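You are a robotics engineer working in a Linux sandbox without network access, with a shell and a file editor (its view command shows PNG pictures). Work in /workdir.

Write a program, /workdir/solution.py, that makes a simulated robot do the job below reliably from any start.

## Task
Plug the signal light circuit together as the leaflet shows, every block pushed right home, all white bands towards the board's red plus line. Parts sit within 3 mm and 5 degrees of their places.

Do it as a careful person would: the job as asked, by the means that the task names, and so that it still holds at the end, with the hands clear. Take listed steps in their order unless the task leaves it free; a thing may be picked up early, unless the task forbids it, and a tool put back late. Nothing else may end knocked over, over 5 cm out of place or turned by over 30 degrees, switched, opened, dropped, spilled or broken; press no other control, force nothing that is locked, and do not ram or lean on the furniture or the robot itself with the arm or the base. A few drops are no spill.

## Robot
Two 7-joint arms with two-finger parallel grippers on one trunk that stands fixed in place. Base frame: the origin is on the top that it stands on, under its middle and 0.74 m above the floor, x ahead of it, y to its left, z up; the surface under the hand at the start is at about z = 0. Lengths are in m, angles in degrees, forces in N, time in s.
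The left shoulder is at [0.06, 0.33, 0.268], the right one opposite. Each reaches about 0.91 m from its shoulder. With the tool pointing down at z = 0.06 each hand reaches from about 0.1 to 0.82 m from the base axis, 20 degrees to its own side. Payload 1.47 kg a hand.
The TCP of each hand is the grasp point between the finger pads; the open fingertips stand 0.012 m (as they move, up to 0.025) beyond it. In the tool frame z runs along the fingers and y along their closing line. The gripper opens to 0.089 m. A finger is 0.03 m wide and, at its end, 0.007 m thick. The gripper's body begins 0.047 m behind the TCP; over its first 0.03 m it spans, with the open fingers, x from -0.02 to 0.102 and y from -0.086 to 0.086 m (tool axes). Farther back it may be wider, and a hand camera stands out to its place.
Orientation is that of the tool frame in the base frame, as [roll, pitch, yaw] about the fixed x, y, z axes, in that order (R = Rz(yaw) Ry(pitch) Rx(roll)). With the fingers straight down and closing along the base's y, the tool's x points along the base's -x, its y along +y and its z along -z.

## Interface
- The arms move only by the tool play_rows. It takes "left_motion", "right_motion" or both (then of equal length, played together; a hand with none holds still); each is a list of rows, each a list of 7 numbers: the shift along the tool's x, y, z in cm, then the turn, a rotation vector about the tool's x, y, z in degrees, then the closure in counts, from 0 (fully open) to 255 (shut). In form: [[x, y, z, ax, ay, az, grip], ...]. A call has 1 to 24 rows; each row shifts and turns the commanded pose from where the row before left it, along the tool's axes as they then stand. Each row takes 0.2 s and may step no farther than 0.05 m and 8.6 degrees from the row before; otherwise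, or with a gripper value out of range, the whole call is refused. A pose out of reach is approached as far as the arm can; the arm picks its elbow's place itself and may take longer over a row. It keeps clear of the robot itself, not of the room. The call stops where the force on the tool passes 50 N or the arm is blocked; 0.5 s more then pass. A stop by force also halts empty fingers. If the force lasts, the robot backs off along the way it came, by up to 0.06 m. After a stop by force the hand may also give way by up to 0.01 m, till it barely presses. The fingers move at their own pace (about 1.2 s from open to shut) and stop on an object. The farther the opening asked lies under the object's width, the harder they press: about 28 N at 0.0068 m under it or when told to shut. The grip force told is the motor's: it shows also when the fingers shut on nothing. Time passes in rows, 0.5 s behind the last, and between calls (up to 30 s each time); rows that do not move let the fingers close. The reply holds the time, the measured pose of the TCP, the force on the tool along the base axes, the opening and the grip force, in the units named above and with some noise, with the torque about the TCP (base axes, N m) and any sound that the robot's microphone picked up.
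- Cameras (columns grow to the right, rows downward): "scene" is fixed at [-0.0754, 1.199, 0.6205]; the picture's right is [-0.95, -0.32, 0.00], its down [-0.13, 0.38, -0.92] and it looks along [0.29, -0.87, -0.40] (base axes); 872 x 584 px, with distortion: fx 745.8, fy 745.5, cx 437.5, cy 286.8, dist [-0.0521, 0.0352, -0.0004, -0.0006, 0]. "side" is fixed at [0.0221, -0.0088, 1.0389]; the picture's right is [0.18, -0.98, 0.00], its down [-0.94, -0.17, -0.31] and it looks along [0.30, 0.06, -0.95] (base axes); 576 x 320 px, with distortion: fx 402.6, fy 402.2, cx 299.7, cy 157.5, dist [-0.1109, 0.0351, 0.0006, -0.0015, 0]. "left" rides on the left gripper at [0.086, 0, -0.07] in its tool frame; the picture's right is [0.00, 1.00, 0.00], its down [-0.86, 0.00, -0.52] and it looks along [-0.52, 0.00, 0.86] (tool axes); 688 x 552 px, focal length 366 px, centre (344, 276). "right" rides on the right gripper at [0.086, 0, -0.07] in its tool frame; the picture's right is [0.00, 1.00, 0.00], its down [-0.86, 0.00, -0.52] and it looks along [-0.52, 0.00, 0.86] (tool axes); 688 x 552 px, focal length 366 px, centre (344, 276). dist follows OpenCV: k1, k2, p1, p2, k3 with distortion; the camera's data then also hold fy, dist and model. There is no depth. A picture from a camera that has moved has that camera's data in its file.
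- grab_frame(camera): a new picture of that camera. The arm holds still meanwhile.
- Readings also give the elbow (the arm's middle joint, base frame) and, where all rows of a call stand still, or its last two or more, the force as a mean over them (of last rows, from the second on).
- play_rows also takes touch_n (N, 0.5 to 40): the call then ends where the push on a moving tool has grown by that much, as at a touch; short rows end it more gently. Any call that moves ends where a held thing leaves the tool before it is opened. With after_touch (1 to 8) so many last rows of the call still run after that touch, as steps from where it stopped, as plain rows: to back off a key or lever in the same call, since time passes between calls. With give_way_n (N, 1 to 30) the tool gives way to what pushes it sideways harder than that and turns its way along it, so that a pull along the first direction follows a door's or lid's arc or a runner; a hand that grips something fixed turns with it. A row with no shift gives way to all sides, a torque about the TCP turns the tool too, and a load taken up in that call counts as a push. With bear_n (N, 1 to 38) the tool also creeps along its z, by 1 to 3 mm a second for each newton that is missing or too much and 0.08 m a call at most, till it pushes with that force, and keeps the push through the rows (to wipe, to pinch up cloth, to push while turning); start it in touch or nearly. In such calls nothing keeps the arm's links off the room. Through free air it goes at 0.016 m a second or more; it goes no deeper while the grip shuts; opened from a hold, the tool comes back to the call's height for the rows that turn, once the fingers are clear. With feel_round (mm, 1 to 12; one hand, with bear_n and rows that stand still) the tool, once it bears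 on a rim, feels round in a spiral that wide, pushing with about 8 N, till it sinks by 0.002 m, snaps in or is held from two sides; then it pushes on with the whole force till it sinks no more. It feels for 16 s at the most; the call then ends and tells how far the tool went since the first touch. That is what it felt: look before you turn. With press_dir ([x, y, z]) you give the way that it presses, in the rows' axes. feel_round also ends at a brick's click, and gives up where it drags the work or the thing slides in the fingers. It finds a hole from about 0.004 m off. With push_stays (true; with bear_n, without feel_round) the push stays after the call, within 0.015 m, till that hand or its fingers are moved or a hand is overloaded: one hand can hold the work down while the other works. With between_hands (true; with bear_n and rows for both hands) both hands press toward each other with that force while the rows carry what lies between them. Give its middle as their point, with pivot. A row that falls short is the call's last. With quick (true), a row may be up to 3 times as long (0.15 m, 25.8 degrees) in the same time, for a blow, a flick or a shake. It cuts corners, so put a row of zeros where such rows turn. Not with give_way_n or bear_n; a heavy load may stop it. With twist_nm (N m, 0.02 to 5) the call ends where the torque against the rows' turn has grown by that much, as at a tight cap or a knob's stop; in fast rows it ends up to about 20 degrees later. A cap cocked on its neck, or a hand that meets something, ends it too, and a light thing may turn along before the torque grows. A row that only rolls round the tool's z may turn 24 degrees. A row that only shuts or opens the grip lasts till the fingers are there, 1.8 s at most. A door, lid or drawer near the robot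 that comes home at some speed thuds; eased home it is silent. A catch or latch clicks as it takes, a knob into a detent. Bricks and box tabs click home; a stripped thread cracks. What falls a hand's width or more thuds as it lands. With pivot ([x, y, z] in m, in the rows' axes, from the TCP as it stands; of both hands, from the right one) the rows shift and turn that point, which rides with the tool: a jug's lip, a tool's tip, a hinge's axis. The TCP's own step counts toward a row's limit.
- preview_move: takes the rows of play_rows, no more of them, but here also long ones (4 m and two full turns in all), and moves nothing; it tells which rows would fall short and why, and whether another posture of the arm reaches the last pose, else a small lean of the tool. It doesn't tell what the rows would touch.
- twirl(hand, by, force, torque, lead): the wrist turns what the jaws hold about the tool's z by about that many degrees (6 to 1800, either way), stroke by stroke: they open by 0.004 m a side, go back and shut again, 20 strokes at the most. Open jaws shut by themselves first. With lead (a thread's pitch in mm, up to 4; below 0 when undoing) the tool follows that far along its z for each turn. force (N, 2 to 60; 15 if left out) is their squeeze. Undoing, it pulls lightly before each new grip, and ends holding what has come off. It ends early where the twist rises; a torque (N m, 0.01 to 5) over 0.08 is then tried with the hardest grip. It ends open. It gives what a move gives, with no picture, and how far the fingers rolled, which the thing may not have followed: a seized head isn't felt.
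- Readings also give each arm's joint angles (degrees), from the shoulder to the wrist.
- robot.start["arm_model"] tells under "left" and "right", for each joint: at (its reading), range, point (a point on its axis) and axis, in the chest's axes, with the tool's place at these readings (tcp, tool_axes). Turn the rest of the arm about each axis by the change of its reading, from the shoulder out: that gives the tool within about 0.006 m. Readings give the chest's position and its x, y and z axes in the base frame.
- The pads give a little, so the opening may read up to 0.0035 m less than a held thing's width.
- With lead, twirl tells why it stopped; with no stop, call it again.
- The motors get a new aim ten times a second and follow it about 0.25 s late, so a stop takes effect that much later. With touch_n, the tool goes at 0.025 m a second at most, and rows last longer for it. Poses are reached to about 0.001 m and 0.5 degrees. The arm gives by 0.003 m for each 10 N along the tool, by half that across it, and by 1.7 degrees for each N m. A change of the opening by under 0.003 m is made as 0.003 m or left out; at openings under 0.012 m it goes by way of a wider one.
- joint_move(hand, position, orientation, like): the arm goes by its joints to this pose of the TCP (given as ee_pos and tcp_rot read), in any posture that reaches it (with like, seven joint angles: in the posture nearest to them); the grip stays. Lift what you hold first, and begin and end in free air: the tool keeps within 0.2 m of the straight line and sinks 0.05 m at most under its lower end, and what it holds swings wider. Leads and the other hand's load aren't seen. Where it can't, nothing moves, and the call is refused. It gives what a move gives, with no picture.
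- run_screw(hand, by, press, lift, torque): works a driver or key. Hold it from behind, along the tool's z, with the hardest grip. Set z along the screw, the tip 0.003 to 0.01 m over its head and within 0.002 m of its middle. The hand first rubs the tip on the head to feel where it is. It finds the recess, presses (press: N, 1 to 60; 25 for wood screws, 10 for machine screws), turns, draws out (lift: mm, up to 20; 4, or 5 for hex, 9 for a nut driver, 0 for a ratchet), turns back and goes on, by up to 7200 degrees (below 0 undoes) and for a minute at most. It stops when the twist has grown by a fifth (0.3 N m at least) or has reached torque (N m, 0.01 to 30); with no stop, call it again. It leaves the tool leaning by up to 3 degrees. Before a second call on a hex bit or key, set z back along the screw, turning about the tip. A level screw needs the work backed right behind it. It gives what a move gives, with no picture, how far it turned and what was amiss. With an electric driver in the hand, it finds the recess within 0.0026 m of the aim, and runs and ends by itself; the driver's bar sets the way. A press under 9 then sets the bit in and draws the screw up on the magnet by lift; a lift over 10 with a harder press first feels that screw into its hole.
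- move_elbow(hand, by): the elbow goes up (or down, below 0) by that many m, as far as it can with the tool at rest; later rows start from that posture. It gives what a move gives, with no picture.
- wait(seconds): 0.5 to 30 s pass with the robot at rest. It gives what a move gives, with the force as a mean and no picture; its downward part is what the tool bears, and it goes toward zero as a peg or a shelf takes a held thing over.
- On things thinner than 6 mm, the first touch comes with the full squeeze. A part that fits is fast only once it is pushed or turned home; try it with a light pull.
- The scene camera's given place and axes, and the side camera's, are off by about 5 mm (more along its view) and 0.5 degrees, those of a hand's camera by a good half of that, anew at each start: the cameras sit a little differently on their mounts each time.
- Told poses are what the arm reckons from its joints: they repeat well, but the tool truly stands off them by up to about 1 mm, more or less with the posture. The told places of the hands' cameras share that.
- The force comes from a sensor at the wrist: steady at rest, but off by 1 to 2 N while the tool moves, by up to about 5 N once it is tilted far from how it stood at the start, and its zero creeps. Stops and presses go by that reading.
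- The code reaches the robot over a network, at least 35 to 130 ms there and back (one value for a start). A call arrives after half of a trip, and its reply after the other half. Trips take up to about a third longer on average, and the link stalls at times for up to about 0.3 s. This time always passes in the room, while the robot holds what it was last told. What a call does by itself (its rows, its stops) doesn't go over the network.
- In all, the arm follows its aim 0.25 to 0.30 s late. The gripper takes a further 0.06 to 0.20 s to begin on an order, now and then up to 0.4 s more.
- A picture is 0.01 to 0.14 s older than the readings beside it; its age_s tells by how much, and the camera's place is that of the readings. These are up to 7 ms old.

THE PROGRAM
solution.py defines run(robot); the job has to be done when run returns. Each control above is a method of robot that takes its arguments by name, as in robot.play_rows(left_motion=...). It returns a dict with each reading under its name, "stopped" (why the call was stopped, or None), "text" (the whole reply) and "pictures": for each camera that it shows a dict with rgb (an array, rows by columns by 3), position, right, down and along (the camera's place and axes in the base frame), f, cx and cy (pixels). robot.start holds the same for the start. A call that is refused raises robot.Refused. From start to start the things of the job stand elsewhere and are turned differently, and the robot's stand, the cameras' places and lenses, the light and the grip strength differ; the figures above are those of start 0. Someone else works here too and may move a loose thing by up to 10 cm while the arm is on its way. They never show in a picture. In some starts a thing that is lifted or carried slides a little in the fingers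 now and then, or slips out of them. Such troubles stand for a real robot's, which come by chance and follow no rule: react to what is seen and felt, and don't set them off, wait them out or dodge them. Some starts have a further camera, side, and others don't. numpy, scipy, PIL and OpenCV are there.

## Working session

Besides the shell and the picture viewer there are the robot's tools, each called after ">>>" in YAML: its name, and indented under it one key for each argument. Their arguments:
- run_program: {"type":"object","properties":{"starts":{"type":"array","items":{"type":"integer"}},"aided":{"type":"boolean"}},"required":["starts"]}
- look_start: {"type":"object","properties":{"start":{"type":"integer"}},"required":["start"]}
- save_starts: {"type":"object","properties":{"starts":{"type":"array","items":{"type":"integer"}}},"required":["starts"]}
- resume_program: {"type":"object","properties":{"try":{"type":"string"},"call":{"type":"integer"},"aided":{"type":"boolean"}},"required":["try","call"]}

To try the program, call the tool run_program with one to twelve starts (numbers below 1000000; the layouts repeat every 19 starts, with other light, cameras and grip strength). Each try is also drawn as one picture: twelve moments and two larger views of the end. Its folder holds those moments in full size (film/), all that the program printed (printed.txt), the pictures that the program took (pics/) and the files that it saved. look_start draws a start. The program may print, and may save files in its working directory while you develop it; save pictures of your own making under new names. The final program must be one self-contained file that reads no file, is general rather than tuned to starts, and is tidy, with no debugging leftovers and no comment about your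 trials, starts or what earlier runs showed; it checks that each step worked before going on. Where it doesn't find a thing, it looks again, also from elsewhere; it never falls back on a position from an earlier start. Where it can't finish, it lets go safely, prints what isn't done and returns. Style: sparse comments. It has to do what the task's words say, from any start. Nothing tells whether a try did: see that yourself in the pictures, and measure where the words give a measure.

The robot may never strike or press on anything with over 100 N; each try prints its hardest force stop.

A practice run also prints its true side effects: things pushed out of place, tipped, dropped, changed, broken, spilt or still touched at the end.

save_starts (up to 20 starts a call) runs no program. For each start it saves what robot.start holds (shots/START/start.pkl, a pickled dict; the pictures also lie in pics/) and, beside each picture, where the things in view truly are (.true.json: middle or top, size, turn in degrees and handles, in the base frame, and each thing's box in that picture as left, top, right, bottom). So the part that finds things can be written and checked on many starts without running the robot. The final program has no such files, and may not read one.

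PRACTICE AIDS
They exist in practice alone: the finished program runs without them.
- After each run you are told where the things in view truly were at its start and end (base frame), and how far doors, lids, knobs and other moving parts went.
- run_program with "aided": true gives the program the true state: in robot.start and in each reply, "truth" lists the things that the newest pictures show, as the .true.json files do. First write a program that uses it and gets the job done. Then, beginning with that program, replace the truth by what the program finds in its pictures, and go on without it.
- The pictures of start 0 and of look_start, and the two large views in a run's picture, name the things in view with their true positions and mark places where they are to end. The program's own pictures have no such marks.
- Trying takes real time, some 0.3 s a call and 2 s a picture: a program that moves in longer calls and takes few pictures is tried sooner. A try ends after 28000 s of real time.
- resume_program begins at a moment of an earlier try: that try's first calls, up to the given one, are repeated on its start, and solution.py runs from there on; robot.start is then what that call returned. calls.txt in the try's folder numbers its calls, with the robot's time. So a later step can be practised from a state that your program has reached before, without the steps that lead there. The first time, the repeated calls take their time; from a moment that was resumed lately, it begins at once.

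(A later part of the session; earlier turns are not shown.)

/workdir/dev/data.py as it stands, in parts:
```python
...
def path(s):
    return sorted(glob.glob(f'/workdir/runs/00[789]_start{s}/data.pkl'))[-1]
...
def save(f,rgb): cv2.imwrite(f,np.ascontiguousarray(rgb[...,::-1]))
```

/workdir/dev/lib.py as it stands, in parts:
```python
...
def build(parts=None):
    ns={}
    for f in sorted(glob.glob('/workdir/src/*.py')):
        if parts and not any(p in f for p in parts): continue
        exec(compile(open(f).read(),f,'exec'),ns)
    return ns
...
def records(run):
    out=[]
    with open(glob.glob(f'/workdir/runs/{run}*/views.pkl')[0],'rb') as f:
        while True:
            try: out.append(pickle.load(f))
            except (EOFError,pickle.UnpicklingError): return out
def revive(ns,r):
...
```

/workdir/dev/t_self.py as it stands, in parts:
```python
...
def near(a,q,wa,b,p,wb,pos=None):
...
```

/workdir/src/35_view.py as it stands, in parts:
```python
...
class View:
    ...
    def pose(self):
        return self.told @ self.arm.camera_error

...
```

```bash
cd /workdir && cat > dev/seg.sh <<'EOF'
#!/bin/bash
# seg.sh run from to
awk -v a=$2 -v b=$3 '$1>=a && $1<=b' /workdir/runs/$1*/log.txt | grep -v '  err ' | sed 's/the commanded pose.*//; s/the force on the tool changed by as much as was asked/touch/; s/, .press_dir[^]]*]//; s/   */ /g' | cut -c1-${W:-230}
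EOF
chmod +x dev/seg.sh; dev/seg.sh 018_start8 216 240; echo; W=330 dev/seg.sh 018_start8 390 412; echo; dev/seg.sh 018_start4 318 344
```

```text
 216 343.9 home [44] yellow light True z-1.4 e0.51 b0.53 m0.53 s0.96
 216 343.9 drag left resistor None c0.6 at [ 0.1634 -0.2326 0.0105]
 217 347.8 rows left 1 [0. 0. 0. 0. 0. 0.] 255 {} -> [0.4113, 0.4159, 0.2864] [-0.2, 0.3, -0.1] 0.0 
 218 349.2 joint right [ 0.396 -0.035 0.264] [ 47 -14 -6 129 0 54 -48] off 3.0 0.0288 
 219 352.0 joint left [0.101 0.07 0.201] [ 81 -29 0 146 0 75 82] off 3.0 0.0 
 220 354.1 joint left [ 0.163 -0.233 0.125] [ 79 25 1 100 -1 54 77] off 1.0 0.0 
 222 355.1 again 45 resistor True [ 0. 0.2 0.3 -0.7 0. -0. ] e0.50 b0.94 m0.56 s1.00
 223 358.9 rows left 3 [ 0.03 -0.03 7.44 0. 0. 0.65] 255 {'touch_n': 6} -> [0.1639, -0.2321, 0.0506] [-0.2, 0.0, 0.0] 0.0 
 224 360.4 rows left 4 [-0. 0. 0.9 0. 0. 0. ] 255 {'touch_n': 3} -> [0.1636, -0.2321, 0.0449] [-0.3, -0.2, 0.4] 0.0 stopped in row 4 (left hand): touch; 
 225 363.2 rows left 11 [ -2.61 -1.69 0. -0. -0. -20. ] 255 {'bear_n': 8} -> [0.1379, -0.2211, 0.0448] [1.7, -1.1, 7.7] 0.0 
 226 365.0 rows left 6 [ 0.01 0.08 -8.01 0. 0. 0. ] 255 {} -> [0.1361, -0.2185, 0.1183] [0.0, 0.2, -0.3] 0.0 
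 228 366.1 again 46 resistor True [ 0. 1.5 -3.2 0.3 0. 0. ] e0.51 b0.99 m0.55 s1.00
 228 366.1 take left resistor pass c2.5 at [ 0.1381 -0.2207 0.0105]
 229 368.2 rows left 1 [0. 0. 0. 0. 0. 0.] 117 {} -> [0.1361, -0.2185, 0.1181] [-0.2, 0.1, -0.2] 0.0475 
 230 369.5 joint right [ 0.388 -0.038 0.235] [ 47 -17 -5 139 -4 42 -48] off 3.0 0.0288 
 231 371.7 joint left [ 0.087 -0.116 0.184] [ 85 4 0 119 4 65 28] off 5.0 0.0475 
 232 373.7 joint left [ 0.138 -0.221 0.125] [ 82 23 0 105 0 53 9] off 2.0 0.0475 
 234 374.8 again 47 resistor True [ 0. -0.9 -0.6 0.1 -0. 0. ] e0.49 b0.87 m0.32 s1.00
 235 379.1 rows left 3 [ 0.06 0.1 6.69 -0. 0. -0.12] 117 {'touch_n': 6} -> [0.1371, -0.2212, 0.058] [-0.2, 0.1, -0.1] 0.0475 
 236 380.9 rows left 3 [ 0. -0. 3. 0. 0. 0.] 117 {'touch_n': 6} -> [0.1371, -0.2213, 0.0272] [-0.1, -0.1, -0.1] 0.0475 
 237 382.5 rows left 1 [0. 0. 0. 0. 0. 0.] 255 {} -> [0.137, -0.2213, 0.0283] [-0.2, 0.0, -0.1] 0.0 
 238 384.1 rows left 1 [0. 0. 0. 0. 0. 0.] 117 {} -> [0.137, -0.2212, 0.0282] [-0.2, 0.0, -0.2] 0.048 
 238 384.1 TROUBLE take the left hand did not get hold of the resistor
 238 384.1 recover
 240 389.8 rows left 10 [-0. 0. -9.69 0. 0. 0. ] 117 {'touch_n': 25} -> [0.1373, -0.2216, 0.1252] [-0.2, 0.1, -0.3] 0.048 
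 240 389.8 survey resistor 

 390 635.2 joint right [ 0.43 -0.485 0.246] [-17 -25 -8 143 2 47 146] off 1.0 0.0288 
 391 637.9 joint left [ 0.186 -0.033 0.451] [ 60 -40 9 126 2 63 107] off 1.0 0.0876 
 392 639.7 joint left [0.315 0.035 0.357] [ 51 -30 3 129 -8 66 105] off 2.0 0.0876 
 393 642.7 joint left [ 0.193 -0.34 0.126] [ 72 43 4 74 13 56 111] off 0.0 0.0876 
 395 643.8 flip battery 0.166
 395 643.8 again 76 battery True [ 0. 0.5 0.3 -0.9 0. -0. ] e0.38 b0.91 m0.90 s0.92
 396 647.8 rows left 3 [ 2.11 -0.01 7.53 0.23 -0. 0.87] 4 {'touch_n': 6} -> [0.1938, -0.3397, 0.0485] [-0.2, -0.1, -0.1] 0.0876 
 397 649.6 rows left 3 [0. 0. 3. 0. 0. 0.] 4 {'touch_n': 6} -> [0.1875, -0.3444, 0.0191] [-0.4, 0.0, 0.0] 0.0876 
 398 651.5 rows left 1 [0. 0. 0. 0. 0. 0.] 255 {} -> [0.1875, -0.3445, 0.0193] [-0.3, 0.0, 0.4] 0.0792 
 399 652.6 rows left 8 [ -2.92 -0. -10.9 0. 0. 0. ] 255 {} -> [0.1885, -0.3443, 0.0422] [-0.2, -0.1, -0.8] 0.0792 left hand out of reach, approached as far as the arm can: row 2 (row 2: the arm would meet the robot's body; short by 0.005 m and 0.0 degrees)
 399 652.6 recover
 401 654.5 rows left 9 [-2.33 -0. -8.65 0. 0. 0. ] 255 {'touch_n': 25} -> [0.1883, -0.3442, 0.0419] [-0.2, -0.2, -0.7] 0.0792 left hand out of reach, approached as far as the arm can: row 1 (row 1: the arm would meet the robot's body; short by 0.01 m and 0.0 degrees)
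 401 654.5 put_down left
 402 657.5 joint right [ 0.434 -0.256 0.305] [ 15 -38 -5 146 0 48 152] off 1.0 0.0288 
 403 658.7 joint right [ 0.382 -0.075 0.367] [ 39 -39 0 143 -2 41 146] off 2.0 0.0288 
 404 660.9 joint left [ 0.126 -0.198 0.132] [103 11 -21 126 12 29 164] off 1.0 0.0792 
 405 666.0 rows left 12 [ 2.93 0. 10.86 0. 0. 0. ] 255 {'touch_n': 4} -> [0.126, -0.1979, 0.0196] [0.2, 0.5, 1.5] 0.0792 
 406 667.6 rows left 1 [0. 0. 0. 0. 0. 0.] 7 {} -> [0.1257, -0.1974, 0.0189] [-0.2, 0.2, 0.4] 0.0869 
 407 669.8 rows left 8 [ -2.79 -0. -10.32 0. 0. 0. ] 7 {} -> [0.1257, -0.1982, 0.1261] [-0.3, 0.3, 0.1] 0.0869 
 409 670.9 flip battery 0.211
 409 670.9 again 77 battery True [ 0. -0.4 0.9 -2. 0. -0. ] e0.37 b0.90 m0.85 s1.00
 409 670.9 take left battery pass c1.8 at [ 0.1401 -0.2001 0.0127]
 410 673.1 rows left 1 [0. 0. 0. 0. 0. 0.] 117 {} -> [0.1259, -0.1983, 0.1258] [-0.3, 0.2, 0.0] 0.048 
 411 674.6 joint right [ 0.271 -0.007 0.432] [ 45 -39 11 128 1 62 145] off 2.0 0.0288 
 412 676.0 joint right [ 0.244 -0.024 0.635] [ 49 -37 8 98 0 76 144] off 1.0 0.0288 

 318 517.8 again 69 red button True [ 0. -0.4 0.1 -2.8 0. -0. ] e0.48 b0.79 m0.68 s1.00
 319 521.3 rows right 3 [-0.01 -0.01 6.69 0. 0. 2.84] 117 {'touch_n': 6} -> [0.3592, -0.3392, 0.0572] [0.3, 0.0, 0.4] 0.0482 
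 320 523.1 rows right 3 [ 0. -0. 3. 0. 0. 0.] 117 {'touch_n': 6} -> [0.3599, -0.3389, 0.0275] [0.3, 0.2, 0.7] 0.0482 
 321 524.6 rows right 1 [0. 0. 0. 0. 0. 0.] 255 {} -> [0.3598, -0.3389, 0.0276] [0.1, 0.2, 0.9] 0.036 
 322 526.8 rows right 8 [ -0. 0. -10.84 0. 0. 0. ] 255 {} -> [0.3595, -0.3391, 0.1361] [0.3, 0.0, 0.1] 0.036 
 322 526.8 hand_over right 
 323 527.9 rows left 1 [0. 0. 0. 0. 0. 0.] 160 {} -> [0.3347, -0.0156, 0.1244] [0.1, -0.2, -0.2] 0.0328 
 324 529.4 joint left [0.344 0.181 0.234] [ 27 -21 4 135 -5 76 51] off 1.0 0.0328 
 325 531.5 joint right [ 0.32 -0.004 0.24 ] [ 46 -27 -5 152 57 36 88] off 1.0 0.036 
 326 533.3 joint left [0.32 0.074 0.294] [ 34 -40 -8 153 44 53 4] off 1.0 0.0328 
 330 535.7 hold right [70, 71] [ 0.8 0. -2. 0. -3.1 0. ] e0.40 b0.66 m0.76 s1.57
 331 538.4 rows left 2 [ 0. -0.31 4.73 -2.98 0.15 -0.14] 160 {'touch_n': 6} -> [0.3202, 0.0414, 0.2588] [0.4, 0.0, 0.1] 0.0328 
 332 540.2 rows left 4 [-0. -0. 3. 0. 0. 0.] 160 {'touch_n': 6} -> [0.3197, 0.0197, 0.2379] [0.3, 0.1, -0.2] 0.0328 
 333 541.6 rows left 1 [0. 0. 0. 0. 0. 0.] 255 {} -> [0.32, 0.0187, 0.2377] [0.5, 0.3, -0.1] 0.0216 
 334 542.9 rows right 1 [0. 0. 0. 0. 0. 0.] 123 {} -> [0.3203, -0.0046, 0.2394] [0.2, 0.0, 0.6] 0.0461 
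 335 546.5 rows right 8 [-0. 0. -7. 0. 0. 0.] 123 {'touch_n': 10} -> [0.3202, -0.0543, 0.2889] [0.3, 0.0, 0.6] 0.0461 
 339 548.8 hold left [72, 73] [-0. -0. 4.1 -1.7 -0. -0. ] e0.38 b0.86 m0.76 s1.31
 339 548.8 plug left 
 339 548.8 put_down left
 340 550.8 joint right [ 0.429 -0.239 0.226] [ 18 -23 -6 141 3 54 95] off 0.0 0.0461 
 341 553.2 joint left [0.189 0. 0.137] [ 69 -15 0 149 -2 46 71] off 3.0 0.0212 
 342 558.0 rows left 10 [-0.27 0. 9.96 0. 0. 0. ] 255 {'touch_n': 4} -> [0.1888, -0.0003, 0.0416] [0.1, 0.2, 0.7] 0.0212 stopped in row 10 (left hand): touch; 
 343 559.0 rows left 1 [0. 0. 0. 0. 0. 0.] 171 {} -> [0.1888, -0.0003, 0.0415] [0.1, 0.0, -0.2] 0.0292 
 344 560.8 rows left 6 [ 0.23 -0. -8.33 0. 0. 0. ] 171 {} -> [0.1885, -0.0003, 0.1256] [0.1, 0.2, -0.3] 0.0292 
 344 560.8 survey red button 
```

```bash
cd /workdir && sed -i "/^print('116')/,\$d" dev/t_self.py && cat >> dev/t_self.py <<'EOF'
for z in (0.019,0.047): print('399'); near(L,[72,43,4,74,13,56,111],0.079,R,[-17,-25,-8,143,2,47,146],0.029,[0.1885,-0.3443,z])
EOF
OMP_NUM_THREADS=1 python3 dev/t_self.py; ls runs/018_start8/ runs/018_start8/film; grep -n "short by" runs/018_start8/log.txt | cut -c1-50
```

```text
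399
   ball 34 link 7 [ 0.151 -0.318  0.013] 0.01 vs 0 link 0 [ 0.06  -0.33   0.023] gap 0.009
   ball 35 link 7 [ 0.154 -0.315  0.031] 0.01 vs 0 link 0 [ 0.06  -0.33   0.023] gap 0.013
   ball 38 link 7 [ 0.159 -0.301  0.047] 0.017 vs 1 link 0 [ 0.06  -0.33   0.063] gap 0.014
   stand 0 ball 0 link 0 [0.06  0.33  0.023] gap 0.207
   stand 1 ball 23 link 5 [ 0.208 -0.132  0.316] gap 0.226
   stand 2 ball 17 link 3 [0.135 0.077 0.407] gap 0.148
   stand 3 ball 19 link 4 [0.223 0.025 0.443] gap 0.334
   shelf 0.153
399
   ball 34 link 7 [ 0.151 -0.318  0.041] 0.01 vs 0 link 0 [ 0.06  -0.33   0.023] gap 0.011
   ball 34 link 7 [ 0.151 -0.318  0.041] 0.01 vs 1 link 0 [ 0.06  -0.33   0.063] gap 0.011
   ball 35 link 7 [ 0.154 -0.315  0.059] 0.01 vs 1 link 0 [ 0.06  -0.33   0.063] gap 0.013
   stand 0 ball 0 link 0 [0.06  0.33  0.023] gap 0.207
   stand 1 ball 1 link 0 [0.06  0.33  0.063] gap 0.229
   stand 2 ball 17 link 3 [0.133 0.084 0.419] gap 0.151
   stand 3 ball 19 link 4 [0.22  0.034 0.459] gap 0.318
   shelf 0.141
runs/018_start8/:
calls.txt
film
film.png
log.txt
pics
printed.txt
solution.py
views.pkl

runs/018_start8/film:
00_0s.png
01_36s.png
02_59s.png
03_105s.png
04_132s.png
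05_187s.png
06_232s.png
07_323s.png
08_400s.png
09_552s.png
10_661s.png
11_743s.png
435: 399  652.6   rows left 8 [ -2.92  -0.   -10.9
437: 401  654.5   rows left 9 [-2.33 -0.   -8.65  
```

```bash
cd /workdir && python3 - <<'EOF'
import sys; sys.path.insert(0,'/workdir/dev')
from lib import *
import cv2,data
ns=build(); globals().update(ns)
R=records('018_start8'); ims=[]
for i in (76,77):
    v,w,arms=revive(ns,R[i]); ims.append(v.rgb)
data.save('/tmp/m.png',np.hstack(ims))
EOF
```

```text
(no output)
```

View /tmp/m.png

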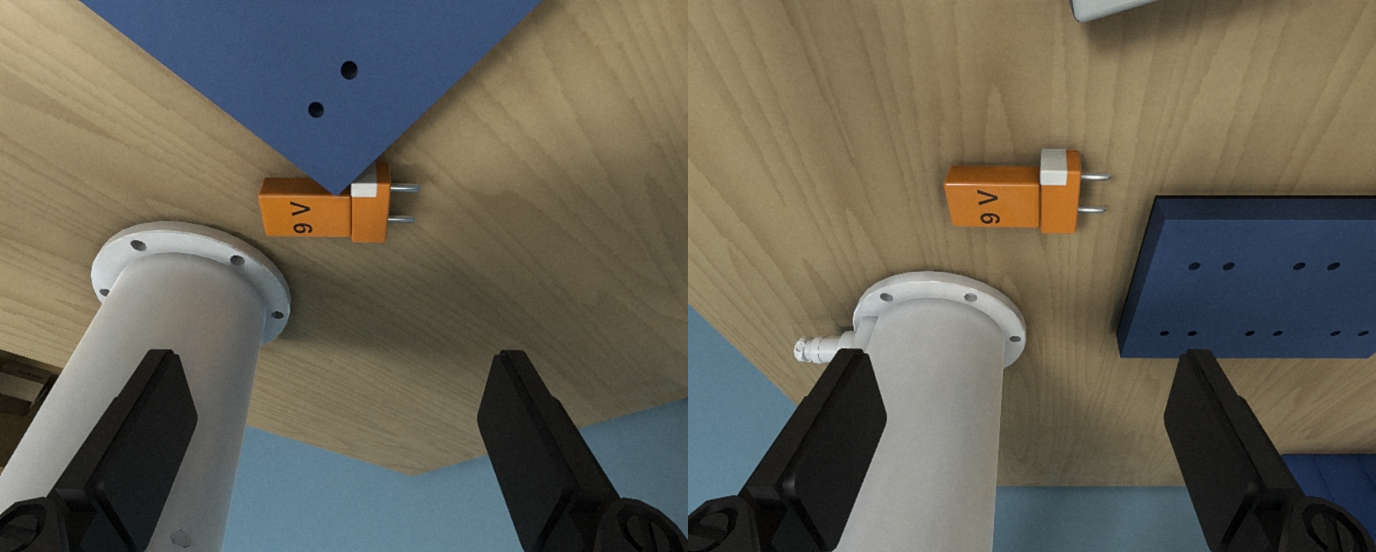

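```bash
cd /workdir && wc -l src/*.py && cat src/00_base.py src/10_arm.py src/20_motion.py
```

```text
  101 src/00_base.py
  233 src/10_arm.py
  200 src/20_motion.py
  155 src/30_shapes.py
  197 src/35_view.py
  334 src/40_world.py
  221 src/50_grips.py
  350 src/60_job.py
 1791 total
"""Plugs the signal light circuit together.

Blocks that stand in a rack are taken from above. Blocks that lie on their side are
taken by their ends and passed to the other hand, which then holds them upright.
"""
import itertools
import math
from collections import namedtuple

import cv2
import numpy as np
from scipy.optimize import least_squares
from scipy.spatial.transform import Rotation

HANDS = ("left", "right")
OTHER = {"left": "right", "right": "left"}
SIDE = {"left": 1.0, "right": -1.0}
MM = 0.001


# ---------------------------------------------------------------- poses

def unit(v):
    v = np.asarray(v, float)
    return v / np.linalg.norm(v, axis=-1, keepdims=True)


def pose(position=(0, 0, 0), axes=None):
    T = np.eye(4)
    T[:3, 3] = position
    if axes is not None:
        T[:3, :3] = axes
    return T


def shift(x=0.0, y=0.0, z=0.0):
    return pose((x, y, z))


def turn(axis, degrees):
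    return pose(axes=Rotation.from_euler(axis, degrees, degrees=True).as_matrix())


def flat_pose(x, y, z, yaw):
    return shift(x, y, z) @ turn("z", yaw)


def twist(v):
    """Poses from rows of a shift (m) and a rotation vector (rad)."""
    v = np.asarray(v, float)
    T = np.zeros(v.shape[:-1] + (4, 4))
    T[..., :3, :3] = Rotation.from_rotvec(v[..., 3:]).as_matrix()
    T[..., :3, 3] = v[..., :3]
    T[..., 3, 3] = 1
    return T


def inverse(T):
    return np.linalg.inv(T)


def apply(T, points):
    return points @ np.swapaxes(T[..., :3, :3], -1, -2) + T[..., None, :3, 3]


def rotvec(R):
    return Rotation.from_matrix(R).as_rotvec()


def gap(A, B):
    """Distance (m) and angle (degrees) between two poses."""
    angle = np.linalg.norm(rotvec(A[:3, :3].T @ B[:3, :3]))
    return np.linalg.norm(A[:3, 3] - B[:3, 3]), math.degrees(angle)


def grid(*axes):
    return np.stack(np.meshgrid(*axes, indexing="ij"), -1).reshape(-1, len(axes))


class Box:
    def __init__(self, frame, low, high):
        low, high = np.asarray(low, float), np.asarray(high, float)
        self.frame = frame @ pose((low + high) / 2)
        self.half = (high - low) / 2

    def distance(self, points):
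        d = np.abs((points - self.frame[:3, 3]) @ self.frame[:3, :3]) - self.half
        return np.linalg.norm(np.maximum(d, 0), axis=-1) + np.minimum(d.max(-1), 0)

    def moved(self, T):
        return Box(T @ self.frame, -self.half, self.half)

    def corners(self):
        return apply(self.frame, grid(*[(-h, h) for h in self.half]))

    def skin(self, step):
        points = grid(*[np.linspace(-h, h, max(2, int(2 * h / step) + 2)) for h in self.half])
        return apply(self.frame, points[(np.abs(points) > self.half - 1e-9).any(1)])


TOOL_DOWN = pose(axes=np.diag([-1.0, 1.0, -1.0]))


# ---------------------------------------------------------------- the arms

FULL_WIDTH = 0.088
CAMERA_MOUNT = pose((0.086, 0, -0.07), Rotation.from_matrix(
    [[0, -0.8557, -0.5175], [1, 0, 0], [0, -0.5175, 0.8557]]).as_matrix())

# Walls and shelf, each as near as the robot may stand to them.
ROOM = [Box(pose(), (-1, -1, -0.1), (1, 1, 0)),
        Box(pose(), (0.63, -1, 0), (1, 1, 1)),
        Box(pose(), (-1, -1, 0), (1, -0.60, 1)),
        Box(pose(), (0.34, -1, 0.605), (1, 1, 1))]
STAND = [Box(pose(), (-0.05, -0.05, 0), (0.05, 0.05, 0.05)),
         Box(pose(), (-0.12, -0.028, 0.05), (0.076, 0.028, 0.109)),
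         Box(shift(z=0.1) @ turn("y", -15), (-0.02, -0.02, 0), (0.02, 0.02, 0.8)),
         Box(pose(), (-0.3, -0.06, 0.8), (0.09, 0.06, 1.2))]
FEET = [Box(flat_pose(0.06, side * 0.33, 0, yaw), (-r, -0.42 * r, 0), (r, 0.42 * r, high))
        for side in (-1, 1) for yaw in (0, 45, 90, 135) for r, high in ((0.064, 0.012), (0.047, 0.2))]


class Trouble(Exception):
    """A step did not work, and things may no longer be where they were."""


class NoWay(Trouble):
    """A step cannot go on as planned, but nothing has been disturbed."""


def tip_depth(width):
    """How far the fingertips stand beyond the TCP; the fingers swing on 55 mm links."""
    return math.sqrt(0.055 ** 2 - (width / 2 - 0.009) ** 2) - 0.030


def gripper_boxes(width):
    w, tip = width / 2, tip_depth(width)
    boxes = []
    for half_turn in (0, 180):
        F = turn("z", half_turn)
        boxes += [Box(F, (-0.0155, w, tip - 0.041), (0.0155, w + 0.007, tip)),
                  Box(F, (-0.009, w, tip - 0.045), (0.009, w + 0.0115, tip - 0.007)),
                  Box(F, (-0.016, w + 0.003, tip - 0.075), (0.016, w + 0.021, tip - 0.035)),
                  Box(F, (-0.008, w, tip - 0.075), (0.008, w + 0.033, tip - 0.045)),
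                  Box(F, (-0.008, w, tip - 0.100), (0.008, 0.057 + 0.7 * w, tip - 0.060))]
    return boxes + [Box(pose(), (-0.029, -0.055, -0.09), (0.029, 0.055, -0.045)),
                    Box(pose(), (-0.037, -0.052, -0.16), (0.037, 0.052, -0.09)),
                    Box(pose(), (-0.059, -0.017, -0.12), (-0.03, 0.017, -0.08)),
                    Box(pose(), (0.03, -0.006, -0.125), (0.09, 0.006, -0.085)),
                    Box(pose(), (0.08, -0.013, -0.098), (0.113, 0.013, -0.064))]


def gripper_balls(width):
    w, tip = width / 2, tip_depth(width)
    balls = [(0.097, 0, -0.081, 0.020), (0.062, 0, -0.105, 0.016), (-0.043, 0, -0.1, 0.027),
             (0, 0, -0.165, 0.050)]
    for s in (-1, 1):
        balls += [(s * 0.008, t * (w + 0.005), tip - z, 0.010) for t in (-1, 1) for z in (0.008, 0.026)]
        balls += [(0, s * (w + 0.012), tip - 0.045, 0.017), (0, s * (0.043 + 0.7 * w), tip - 0.075, 0.017),
                  (0, s * 0.027, -0.072, 0.033), (0, s * 0.018, -0.122, 0.040)]
    return np.array(balls)


class Arm:
    """Kinematics, bulk and present state of one arm."""

    def __init__(self, name, start):
        model, chest = start["arm_model"][name], np.array(start["chest position"])
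        self.name = name
        self.zero = np.radians(model["at"])
        self.limits = np.radians(model["range"])
        self.points, self.axes = np.array(model["point"]) + chest, unit(model["axis"])
        self.home = pose(np.array(model["tcp"]) + chest,
                         Rotation.from_matrix(np.array(model["tool_axes"]).T).as_matrix())
        self.skew = np.cross(np.eye(3), self.axes[:, None])
        self.links, self.balls = self.bulk()
        self.camera_error, self.gains = pose(), np.ones(3)
        self.closure = 0
        self.block = self.grip = self.hold = None
        self.read(start)
        self.aim = self.pose
        camera = start["pictures"][name]
        axes = Rotation.from_matrix(np.array([camera[key] for key in ("right", "down", "along")]).T).as_matrix()
        self.mount = inverse(self.pose) @ pose(camera["position"], axes)

    def read(self, reply):
        def get(key):
            return np.array(reply[f"{self.name}_{key}"], float)
        self.pose = pose(get("ee_pos"), Rotation.from_euler("xyz", get("tcp_rot"), degrees=True).as_matrix())
        self.q = np.radians(get("joint angles"))
        self.force = get("contact_force")
        self.width = float(get("gripper_width"))

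    @property
    def load(self):
        """Balls in the tool's frame that cover the block in the hand."""
        return None if self.block is None else self.block.balls(self.hold)

    def held_boxes(self):
        return [] if self.block is None else [box.moved(self.pose @ self.hold) for box in self.block.shape.boxes]

    def bulk(self):
        """Balls that cover the links, placed as the arm stands at the start."""
        shoulder, elbow, wrist, flange = self.points[[1, 3, 4, 6]]
        a2, a4, a6 = self.axes[[1, 3, 5]] * SIDE[self.name] * np.array([[-1], [1], [1]])
        up, along = unit(self.points[2] - shoulder), self.home[:3, 2]
        fore = self.axes[4] * np.sign(self.axes[4] @ (wrist - elbow))
        knee, knuckle = wrist - fore * ((wrist - elbow) @ fore), flange - 0.097 * along
        rows = [(0, shoulder - (0, 0, h), r) for h, r in ((0.245, 0.073), (0.205, 0.073), (0.17, 0.072), (0.135, 0.065),
                                                          (0.10, 0.058), (0.065, 0.060), (0.03, 0.066), (0, 0.068))]
        rows += [(1, shoulder, 0.050), (1, shoulder + 0.05 * a2, 0.046)]
        rows += [(2, shoulder + a * a2 + b * up, 0.047)
                 for a, b in ((0.095, 0), (0.095, 0.06), (0.09, 0.12), (0.04, 0.125), (0, 0.135), (0, 0.19))]
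        rows += [(3, (elbow + shoulder + 0.19 * up) / 2, 0.046), (3, elbow, 0.050)]
        rows += [(4, elbow + 0.07 * a4, 0.048)]
        rows += [(4, knee + a * a4 + b * fore, 0.047) for a, b in ((0.07, 0.03), (0.04, 0.08), (0, 0.12), (0, 0.17))]
        rows += [(5, wrist + a * a6 - b * fore, 0.041) for a, b in ((0.025, 0.115), (0.05, 0.06), (0.05, 0), (0, 0))]
        rows += [(6, (wrist + knuckle) / 2, 0.043), (6, knuckle, 0.043), (6, knuckle + 0.045 * along, 0.042)]
        return np.array([r[0] for r in rows]), np.array([[*r[1], r[2]] for r in rows])

    def frames(self, Q):
        angle = (Q - self.zero)[..., None, None]
        joint = np.tile(np.eye(4), Q.shape + (1, 1))
        joint[..., :3, :3] += np.sin(angle) * self.skew + (1 - np.cos(angle)) * (self.skew @ self.skew)
        joint[..., :3, 3] = self.points - np.einsum("njab,jb->nja", joint[..., :3, :3], self.points)
        frames = np.tile(np.eye(4), (len(Q), 8, 1, 1))
        for j in range(7):
            frames[:, j + 1] = frames[:, j] @ joint[:, j]
        return frames

    def tool(self, Q):
        return self.frames(Q)[:, 7] @ self.home

    def solve(self, goal, seeds, steps=40):
        """Joint angles near the seeds that reach the goal, and which of them do."""
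        Q, margin = seeds.copy(), np.radians([8, 8, 8, 3, 8, 8, 7])
        low, high = self.limits[:, 0] + margin, self.limits[:, 1] - margin
        free = np.ones(Q.shape)
        for _ in range(steps):
            F = self.frames(Q)
            T = F[:, 7] @ self.home
            error = np.hstack([goal[..., :3, 3] - T[:, :3, 3],
                               0.3 * rotvec(goal[..., :3, :3] @ T[:, :3, :3].transpose(0, 2, 1))])
            done = np.abs(error).max(1) < 1e-4
            if done.all():
                break
            axes = np.einsum("njab,jb->nja", F[:, :7, :3, :3], self.axes)
            points = np.einsum("njab,jb->nja", F[:, :7, :3, :3], self.points) + F[:, :7, :3, 3]
            J = np.concatenate([np.cross(axes, T[:, None, :3, 3] - points), 0.3 * axes], 2)
            Jf = J * free[..., None]
            step = (Jf @ np.linalg.solve(J.transpose(0, 2, 1) @ Jf + 2e-4 * np.eye(6), error[..., None]))[..., 0]
            Q += step * np.minimum(1, 0.4 / (np.abs(step).max(1, keepdims=True) + 1e-9))
            free = np.where((Q < low) | (Q > high), 0.02, 1.0)
            Q = np.clip(Q, low, high)
        return Q, done

    def within(self, Q):
        return np.clip(Q, self.limits[:, 0] + 0.15, self.limits[:, 1] - 0.15)

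    def leg(self, q):
        """As much of the straight joint move to q as keeps the tool near a straight line."""
        t = np.linspace(0, 1, 15)[:, None]
        for share in (1, 0.6, 0.45, 0.3):
            end = q if share == 1 else self.q + share * (q - self.q)
            tips = self.tool(self.q + t * (end - self.q))[:, :3, 3]
            bow = np.linalg.norm(tips - tips[0] - t * (tips[-1] - tips[0]), axis=1).max()
            if bow < 0.15 and tips[:, 2].min() > min(tips[0, 2], tips[-1, 2]) - 0.035:
                break
        return end

    def seeds(self, goal):
        wrist = goal[:3, 3] - 0.25 * goal[:3, 2] - self.points[0]
        heading = math.atan2(wrist[1], wrist[0]) * self.axes[0, 2]
        rows = [(heading - swing, 0.0, swing, 2.3, roll, bend, spin)
                for swing in (0, -0.45, 0.45, -0.9, 0.9)
                for roll, bend in ((0, 1.0), (1.2, 0.9), (-1.2, 0.9))
                for spin in (-2.2, 0, 2.2)]
        return np.vstack([rows, self.q])

    def steady(self, Q):
        """Which postures have the wrist ahead of the shoulder; others may not be taken up as asked."""
        F = self.frames(Q)
        wrist = apply(F[:, 5], self.points[None, 4])[:, 0] - self.points[0]
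        ahead = F[:, 1, :3, :3] @ np.cross(self.axes[1], (0, 0, 1))
        return (wrist * ahead).sum(1) > 0.06

    def strain(self, Q):
        """How far postures are from an easy one, with the elbow up and every joint well inside its range."""
        room = np.minimum(Q - self.limits[:, 0], self.limits[:, 1] - Q)
        return (0.5 * Q[:, 2] ** 2 + 0.15 * Q[:, 4] ** 2 + 0.2 * Q[:, 1] ** 2
                + 3 * (np.maximum(0, 0.4 - room) ** 2).sum(1) + 4 * np.maximum(0, 0.45 - Q[:, 5]) ** 2)

    def body(self, Q, width=None, load=None):
        """Centres (per posture) and radii of all balls, and the link that each belongs to."""
        F = self.frames(Q)
        hand = gripper_balls(self.width if width is None else width)
        if load is not None:
            hand = np.vstack([hand, load])
        arm = apply(F[:, self.links], self.balls[:, None, :3])[:, :, 0]
        return (np.concatenate([arm, apply(F[:, 7] @ self.home, hand[:, :3])], 1),
                np.r_[self.balls[:, 3], hand[:, 3]], np.r_[self.links, np.full(len(hand), 7)])

    def clearance(self, Q, boxes, other=None, width=None, load=None, fingers=True):
        """The least gap of each posture to the boxes, to the other arm's balls and to the arm itself."""
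        centres, radii, links = self.body(Q, width, load)
        bulky = (links >= 2) & (fingers | (radii > 0.018))
        least = np.min([(box.distance(centres[:, bulky]) - radii[bulky]).min(1) for box in boxes], 0)
        if other is not None:
            least = np.minimum(least, ball_gap(centres[:, links >= 2], radii[links >= 2], other[0], other[1]))
        for outer, inner in ((links >= 5, links <= 2), (links == 7, links == 4)):
            own = ball_gap(centres[:, outer], radii[outer], centres[:, inner], radii[inner])
            least = np.minimum(least, own)
        return least


def box_gaps(tools, parts, boxes):
    """For each tool pose, the gap from each of the tool's parts to the nearest box, by separating axes."""
    halves, sizes = np.array([box.half for box in boxes])[:, None], np.array([part.half for part in parts])
    relative = inverse(np.array([box.frame for box in boxes])) @ tools[:, None]
    R, centres = relative[..., :3, :3], apply(relative, np.array([part.frame[:3, 3] for part in parts]))
    theirs = np.abs(centres) - halves - sizes @ np.abs(R).swapaxes(-1, -2)
    ours = np.abs(centres @ R) - sizes - halves @ np.abs(R)
    return np.maximum(theirs, ours).max(-1).min(1)


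def gripper_gap(tools, width, boxes):
    """The gripper's least gap to the boxes, with a further margin round all but the fingers."""
    margins = np.array([0, 0, 2, 2, 2] * 2 + [5] * 5) * MM
    return (box_gaps(tools, gripper_boxes(width), boxes) - margins).min(1)


def ball_gap(a, ra, b, rb):
    square = (a ** 2).sum(-1)[:, :, None] + (b ** 2).sum(-1)[:, None] - 2 * a @ b.transpose(0, 2, 1)
    return (np.sqrt(np.maximum(square, 0)) - ra[:, None] - rb).min((1, 2))


# ---------------------------------------------------------------- moving

FOLDED = np.array([0, -0.6, 0, 2.45, 0, 1.25, 0])
# Hands travel above all that may stand on the table, wherever it has got to.
CLUTTER = Box(pose(), (-1, -1, 0), (1, 1, 0.074))
TRAVEL_HEIGHT = 0.098
Way = namedtuple("Way", "cost poses postures")


class Mover:
    """Moves the arms clear of the room, of each other and of the boxes that obstacles() gives."""

    def __init__(self, robot, obstacles):
        self.robot, self.obstacles = robot, obstacles
        self.arms = {name: Arm(name, robot.start) for name in HANDS}
        self.random = np.random.default_rng(0)
        self.text = ""

    def other(self, arm):
        return self.arms[OTHER[arm.name]]

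    def note(self, reply):
        self.text = reply["text"]
        for arm in self.arms.values():
            arm.read(reply)
        return reply["stopped"]

    def rest(self):
        self.note(self.robot.wait(seconds=0.5))

    def play(self, arm, rows, **options):
        rows = [[float(v) for v in row] + [arm.closure] for row in rows]
        return self.note(self.robot.play_rows(**{arm.name + "_motion": rows}, **options))

    def set_width(self, arm, width):
        arm.closure = 255 if width <= 0 else int(np.clip(round((0.0893 - width) / 0.000352), 0, 255))
        self.play(arm, [np.zeros(6)])

    def slide(self, arm, goal, step=0.03, **options):
        """Go straight to the goal. Returns whether the tool got there."""
        begin = arm.aim
        distance, angle = gap(begin, goal)
        count = max(1, math.ceil(distance / step), math.ceil(angle / 8))
        move, spin = (goal[:3, 3] - begin[:3, 3]) / count, rotvec(begin[:3, :3].T @ goal[:3, :3]) / count
        rows = [np.r_[100 * move @ begin[:3, :3] @ Rotation.from_rotvec(spin * k).as_matrix(), np.degrees(spin)]
                for k in range(count)]
        stopped = None
        while rows and not stopped:
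            stopped, rows = self.play(arm, rows[:24], **options), rows[24:]
        if stopped and "row's line" in stopped and distance > 0:
            way = unit(move)
            arm.aim = pose(begin[:3, 3] + way * ((arm.pose[:3, 3] - begin[:3, 3]) @ way), goal[:3, :3])
        elif stopped or "short by" in self.text:
            arm.aim = arm.pose
        else:
            arm.aim = goal
        return arm.aim is goal

    def must_slide(self, arm, goal, step=0.03, **options):
        if self.slide(arm, goal, step, **options):
            return
        if "short by" in self.text:
            raise NoWay(f"the {arm.name} hand's goal is out of reach")
        raise Trouble(f"the {arm.name} hand met something")

    def bulk_of(self, arm, q=None):
        return arm.body((arm.q if q is None else q)[None], load=arm.load)

    def foot_of(self, arm):
        return arm.balls[None, arm.links == 0, :3], arm.balls[arm.links == 0, 3]

    def boxes(self):
        return ROOM + STAND + self.obstacles()

    def postures(self, arm, goal, boxes, other=None, width=None, load=None, least=0.008):
        """Postures that reach the goal clear of everything, best first, with their costs."""
        Q, done = arm.solve(goal, arm.seeds(goal))
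        Q = Q[done]
        if not len(Q):
            return Q, np.zeros(0)
        clear = arm.clearance(Q, boxes, other, width, load)
        cost = arm.strain(Q) + 30 * np.maximum(0, 0.035 - clear) + 0.03 * np.abs(Q - arm.q).max(1)
        order = [i for i in np.argsort(cost) if clear[i] > least]
        return Q[order], cost[order]

    def reach(self, arm, poses, width, load=None):
        """The cost and postures of the easiest way to slide through these poses, or None."""
        boxes, foot = self.boxes(), self.foot_of(self.other(arm))
        Q, cost = self.postures(arm, poses[0], boxes, foot, width, load)
        chain, cost = [Q[:8]], cost[:8]
        for goal in poses[1:]:
            if np.isfinite(cost).any():
                Q, done = arm.solve(goal, chain[-1])
                done &= (arm.clearance(Q, boxes, foot, width, fingers=False) > 0.004) & (np.abs(Q - chain[-1]).max(1) < 0.7)
                chain, cost = chain + [Q], np.where(done, cost + 0.6 / len(poses[1:]) * arm.strain(Q), np.inf)
        if np.isfinite(cost).any():
            return Way(cost.min(), poses, [Q[cost.argmin()] for Q in chain])
        return None

    def route(self, arm, goal):
        """Postures between which straight joint moves are free, or None."""
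        boxes, other = self.boxes() + [CLUTTER], self.bulk_of(self.other(arm))

        def clear(Q):
            return arm.clearance(Q, boxes, other, load=arm.load)

        def free(a, b):
            Q = np.linspace(a, b, int(np.abs(b - a).max() / 0.05) + 3)
            gaps = clear(Q)
            run = np.r_[0, np.cumsum(np.linalg.norm(np.diff(arm.tool(Q)[:, :3, 3], axis=0), axis=1))]
            need = np.minimum(0.018, np.minimum(gaps[0] + 0.1 * run, gaps[-1] + 0.1 * (run[-1] - run)) - 0.003)
            return bool((gaps > need).all())

        if free(arm.q, goal):
            return [goal]
        ends = np.array([arm.q, goal])
        raised, done = arm.solve(shift(z=0.07) @ arm.tool(ends), ends)
        mix = self.random.random((150, 1))
        vias = ends[0] + mix * (ends[1] - ends[0])
        vias[:, 1:6] += self.random.random((150, 1)) * (FOLDED - vias)[:, 1:6]
        vias += self.random.normal(size=vias.shape) * np.linspace(0.05, 0.5, 150)[:, None]
        vias = arm.within(vias)
        vias = np.vstack([raised[done & (clear(raised) > 0.003)], vias[arm.steady(vias) & (clear(vias) > 0.03)]])
        length = np.linalg.norm(vias[:, None] - ends, axis=2).sum(1)
        first, last = [], []
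        for via in vias[np.argsort(length)][:70]:
            out, back = free(arm.q, via), free(via, goal)
            if out and back:
                return [via, goal]
            first += [via] * out
            last += [via] * back
        pairs = sorted(itertools.product(first, last), key=lambda p: np.abs(p[0] - p[1]).sum())
        return next(([a, b, goal] for a, b in pairs[:100] if free(a, b)), None)

    def travel(self, arm, goal, q):
        """Go by the joints to a pose in free air. Returns whether there was a way."""
        way = self.route(arm, q)
        for _ in range(10):
            if way is None:
                break
            end = arm.leg(way[0])
            arrived = end is q
            if not self.swing(arm, goal if arrived else arm.tool(end[None])[0], end):
                break
            if arrived:
                return True
            if np.abs(arm.q - end).max() > 0.06:
                way = self.route(arm, q)
            elif end is way[0]:
                way = way[1:]
        return False

    def swing(self, arm, goal, q):
        try:
            stopped = self.note(self.robot.joint_move(
                hand=arm.name, position=goal[:3, 3].tolist(), like=np.degrees(q).tolist(),
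                orientation=Rotation.from_matrix(goal[:3, :3]).as_euler("xyz", degrees=True).tolist()))
        except self.robot.Refused:
            return False
        arm.aim = arm.pose if stopped else goal
        if stopped:
            raise Trouble(f"the {arm.name} arm was stopped on its way")
        return True

    def make_room(self, arm, Q, wanted=0.05):
        """Fold the other arm back, by as little as will do, out of the way of these postures."""
        other = self.other(arm)
        centres, radii, links = arm.body(np.array(Q), load=arm.load)
        centres, radii = centres[:, links > 0].reshape(1, -1, 3), np.tile(radii[links > 0], len(Q))

        def room(P):
            theirs, sizes, parts = other.body(P, load=other.load)
            return ball_gap(theirs[:, parts > 1], sizes[parts > 1], centres, radii)

        if room(other.q[None])[0] > wanted:
            return
        rests = np.radians(self.random.uniform((-90, -50, -10, 35, -5, 40, 0), (50, -5, 10, 150, 5, 115, 0), (900, 7)))
        rests[:, 6] = other.q[6]
        rests = other.within(rests[other.steady(rests)])
        boxes = self.boxes() + [CLUTTER.moved(shift(z=0.08))]
        rests = rests[other.clearance(rests, boxes, self.bulk_of(arm), load=other.load) > 0.03]
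        cost = np.linalg.norm(rests - other.q, axis=1) + 60 * np.maximum(0, wanted + 0.04 - room(rests))
        for q in rests[np.argsort(cost)[:4]]:
            if self.travel(other, other.tool(q[None])[0], q):
                return

    def visit(self, arm, goal, q=None, then=()):
        """Travel to the goal, with the other arm clear of it and of the postures that follow."""
        options = [] if q is None else [q]
        options += list(self.postures(arm, goal, self.boxes(), self.foot_of(self.other(arm)), load=arm.load)[0][:3])
        for q in options:
            self.make_room(arm, [q, *then])
            if self.travel(arm, goal, q):
                return
            self.make_room(arm, np.linspace(arm.q, q, 5), 0.08)
            if self.travel(arm, goal, q):
                return
        raise NoWay(f"the {arm.name} arm found no way")
```

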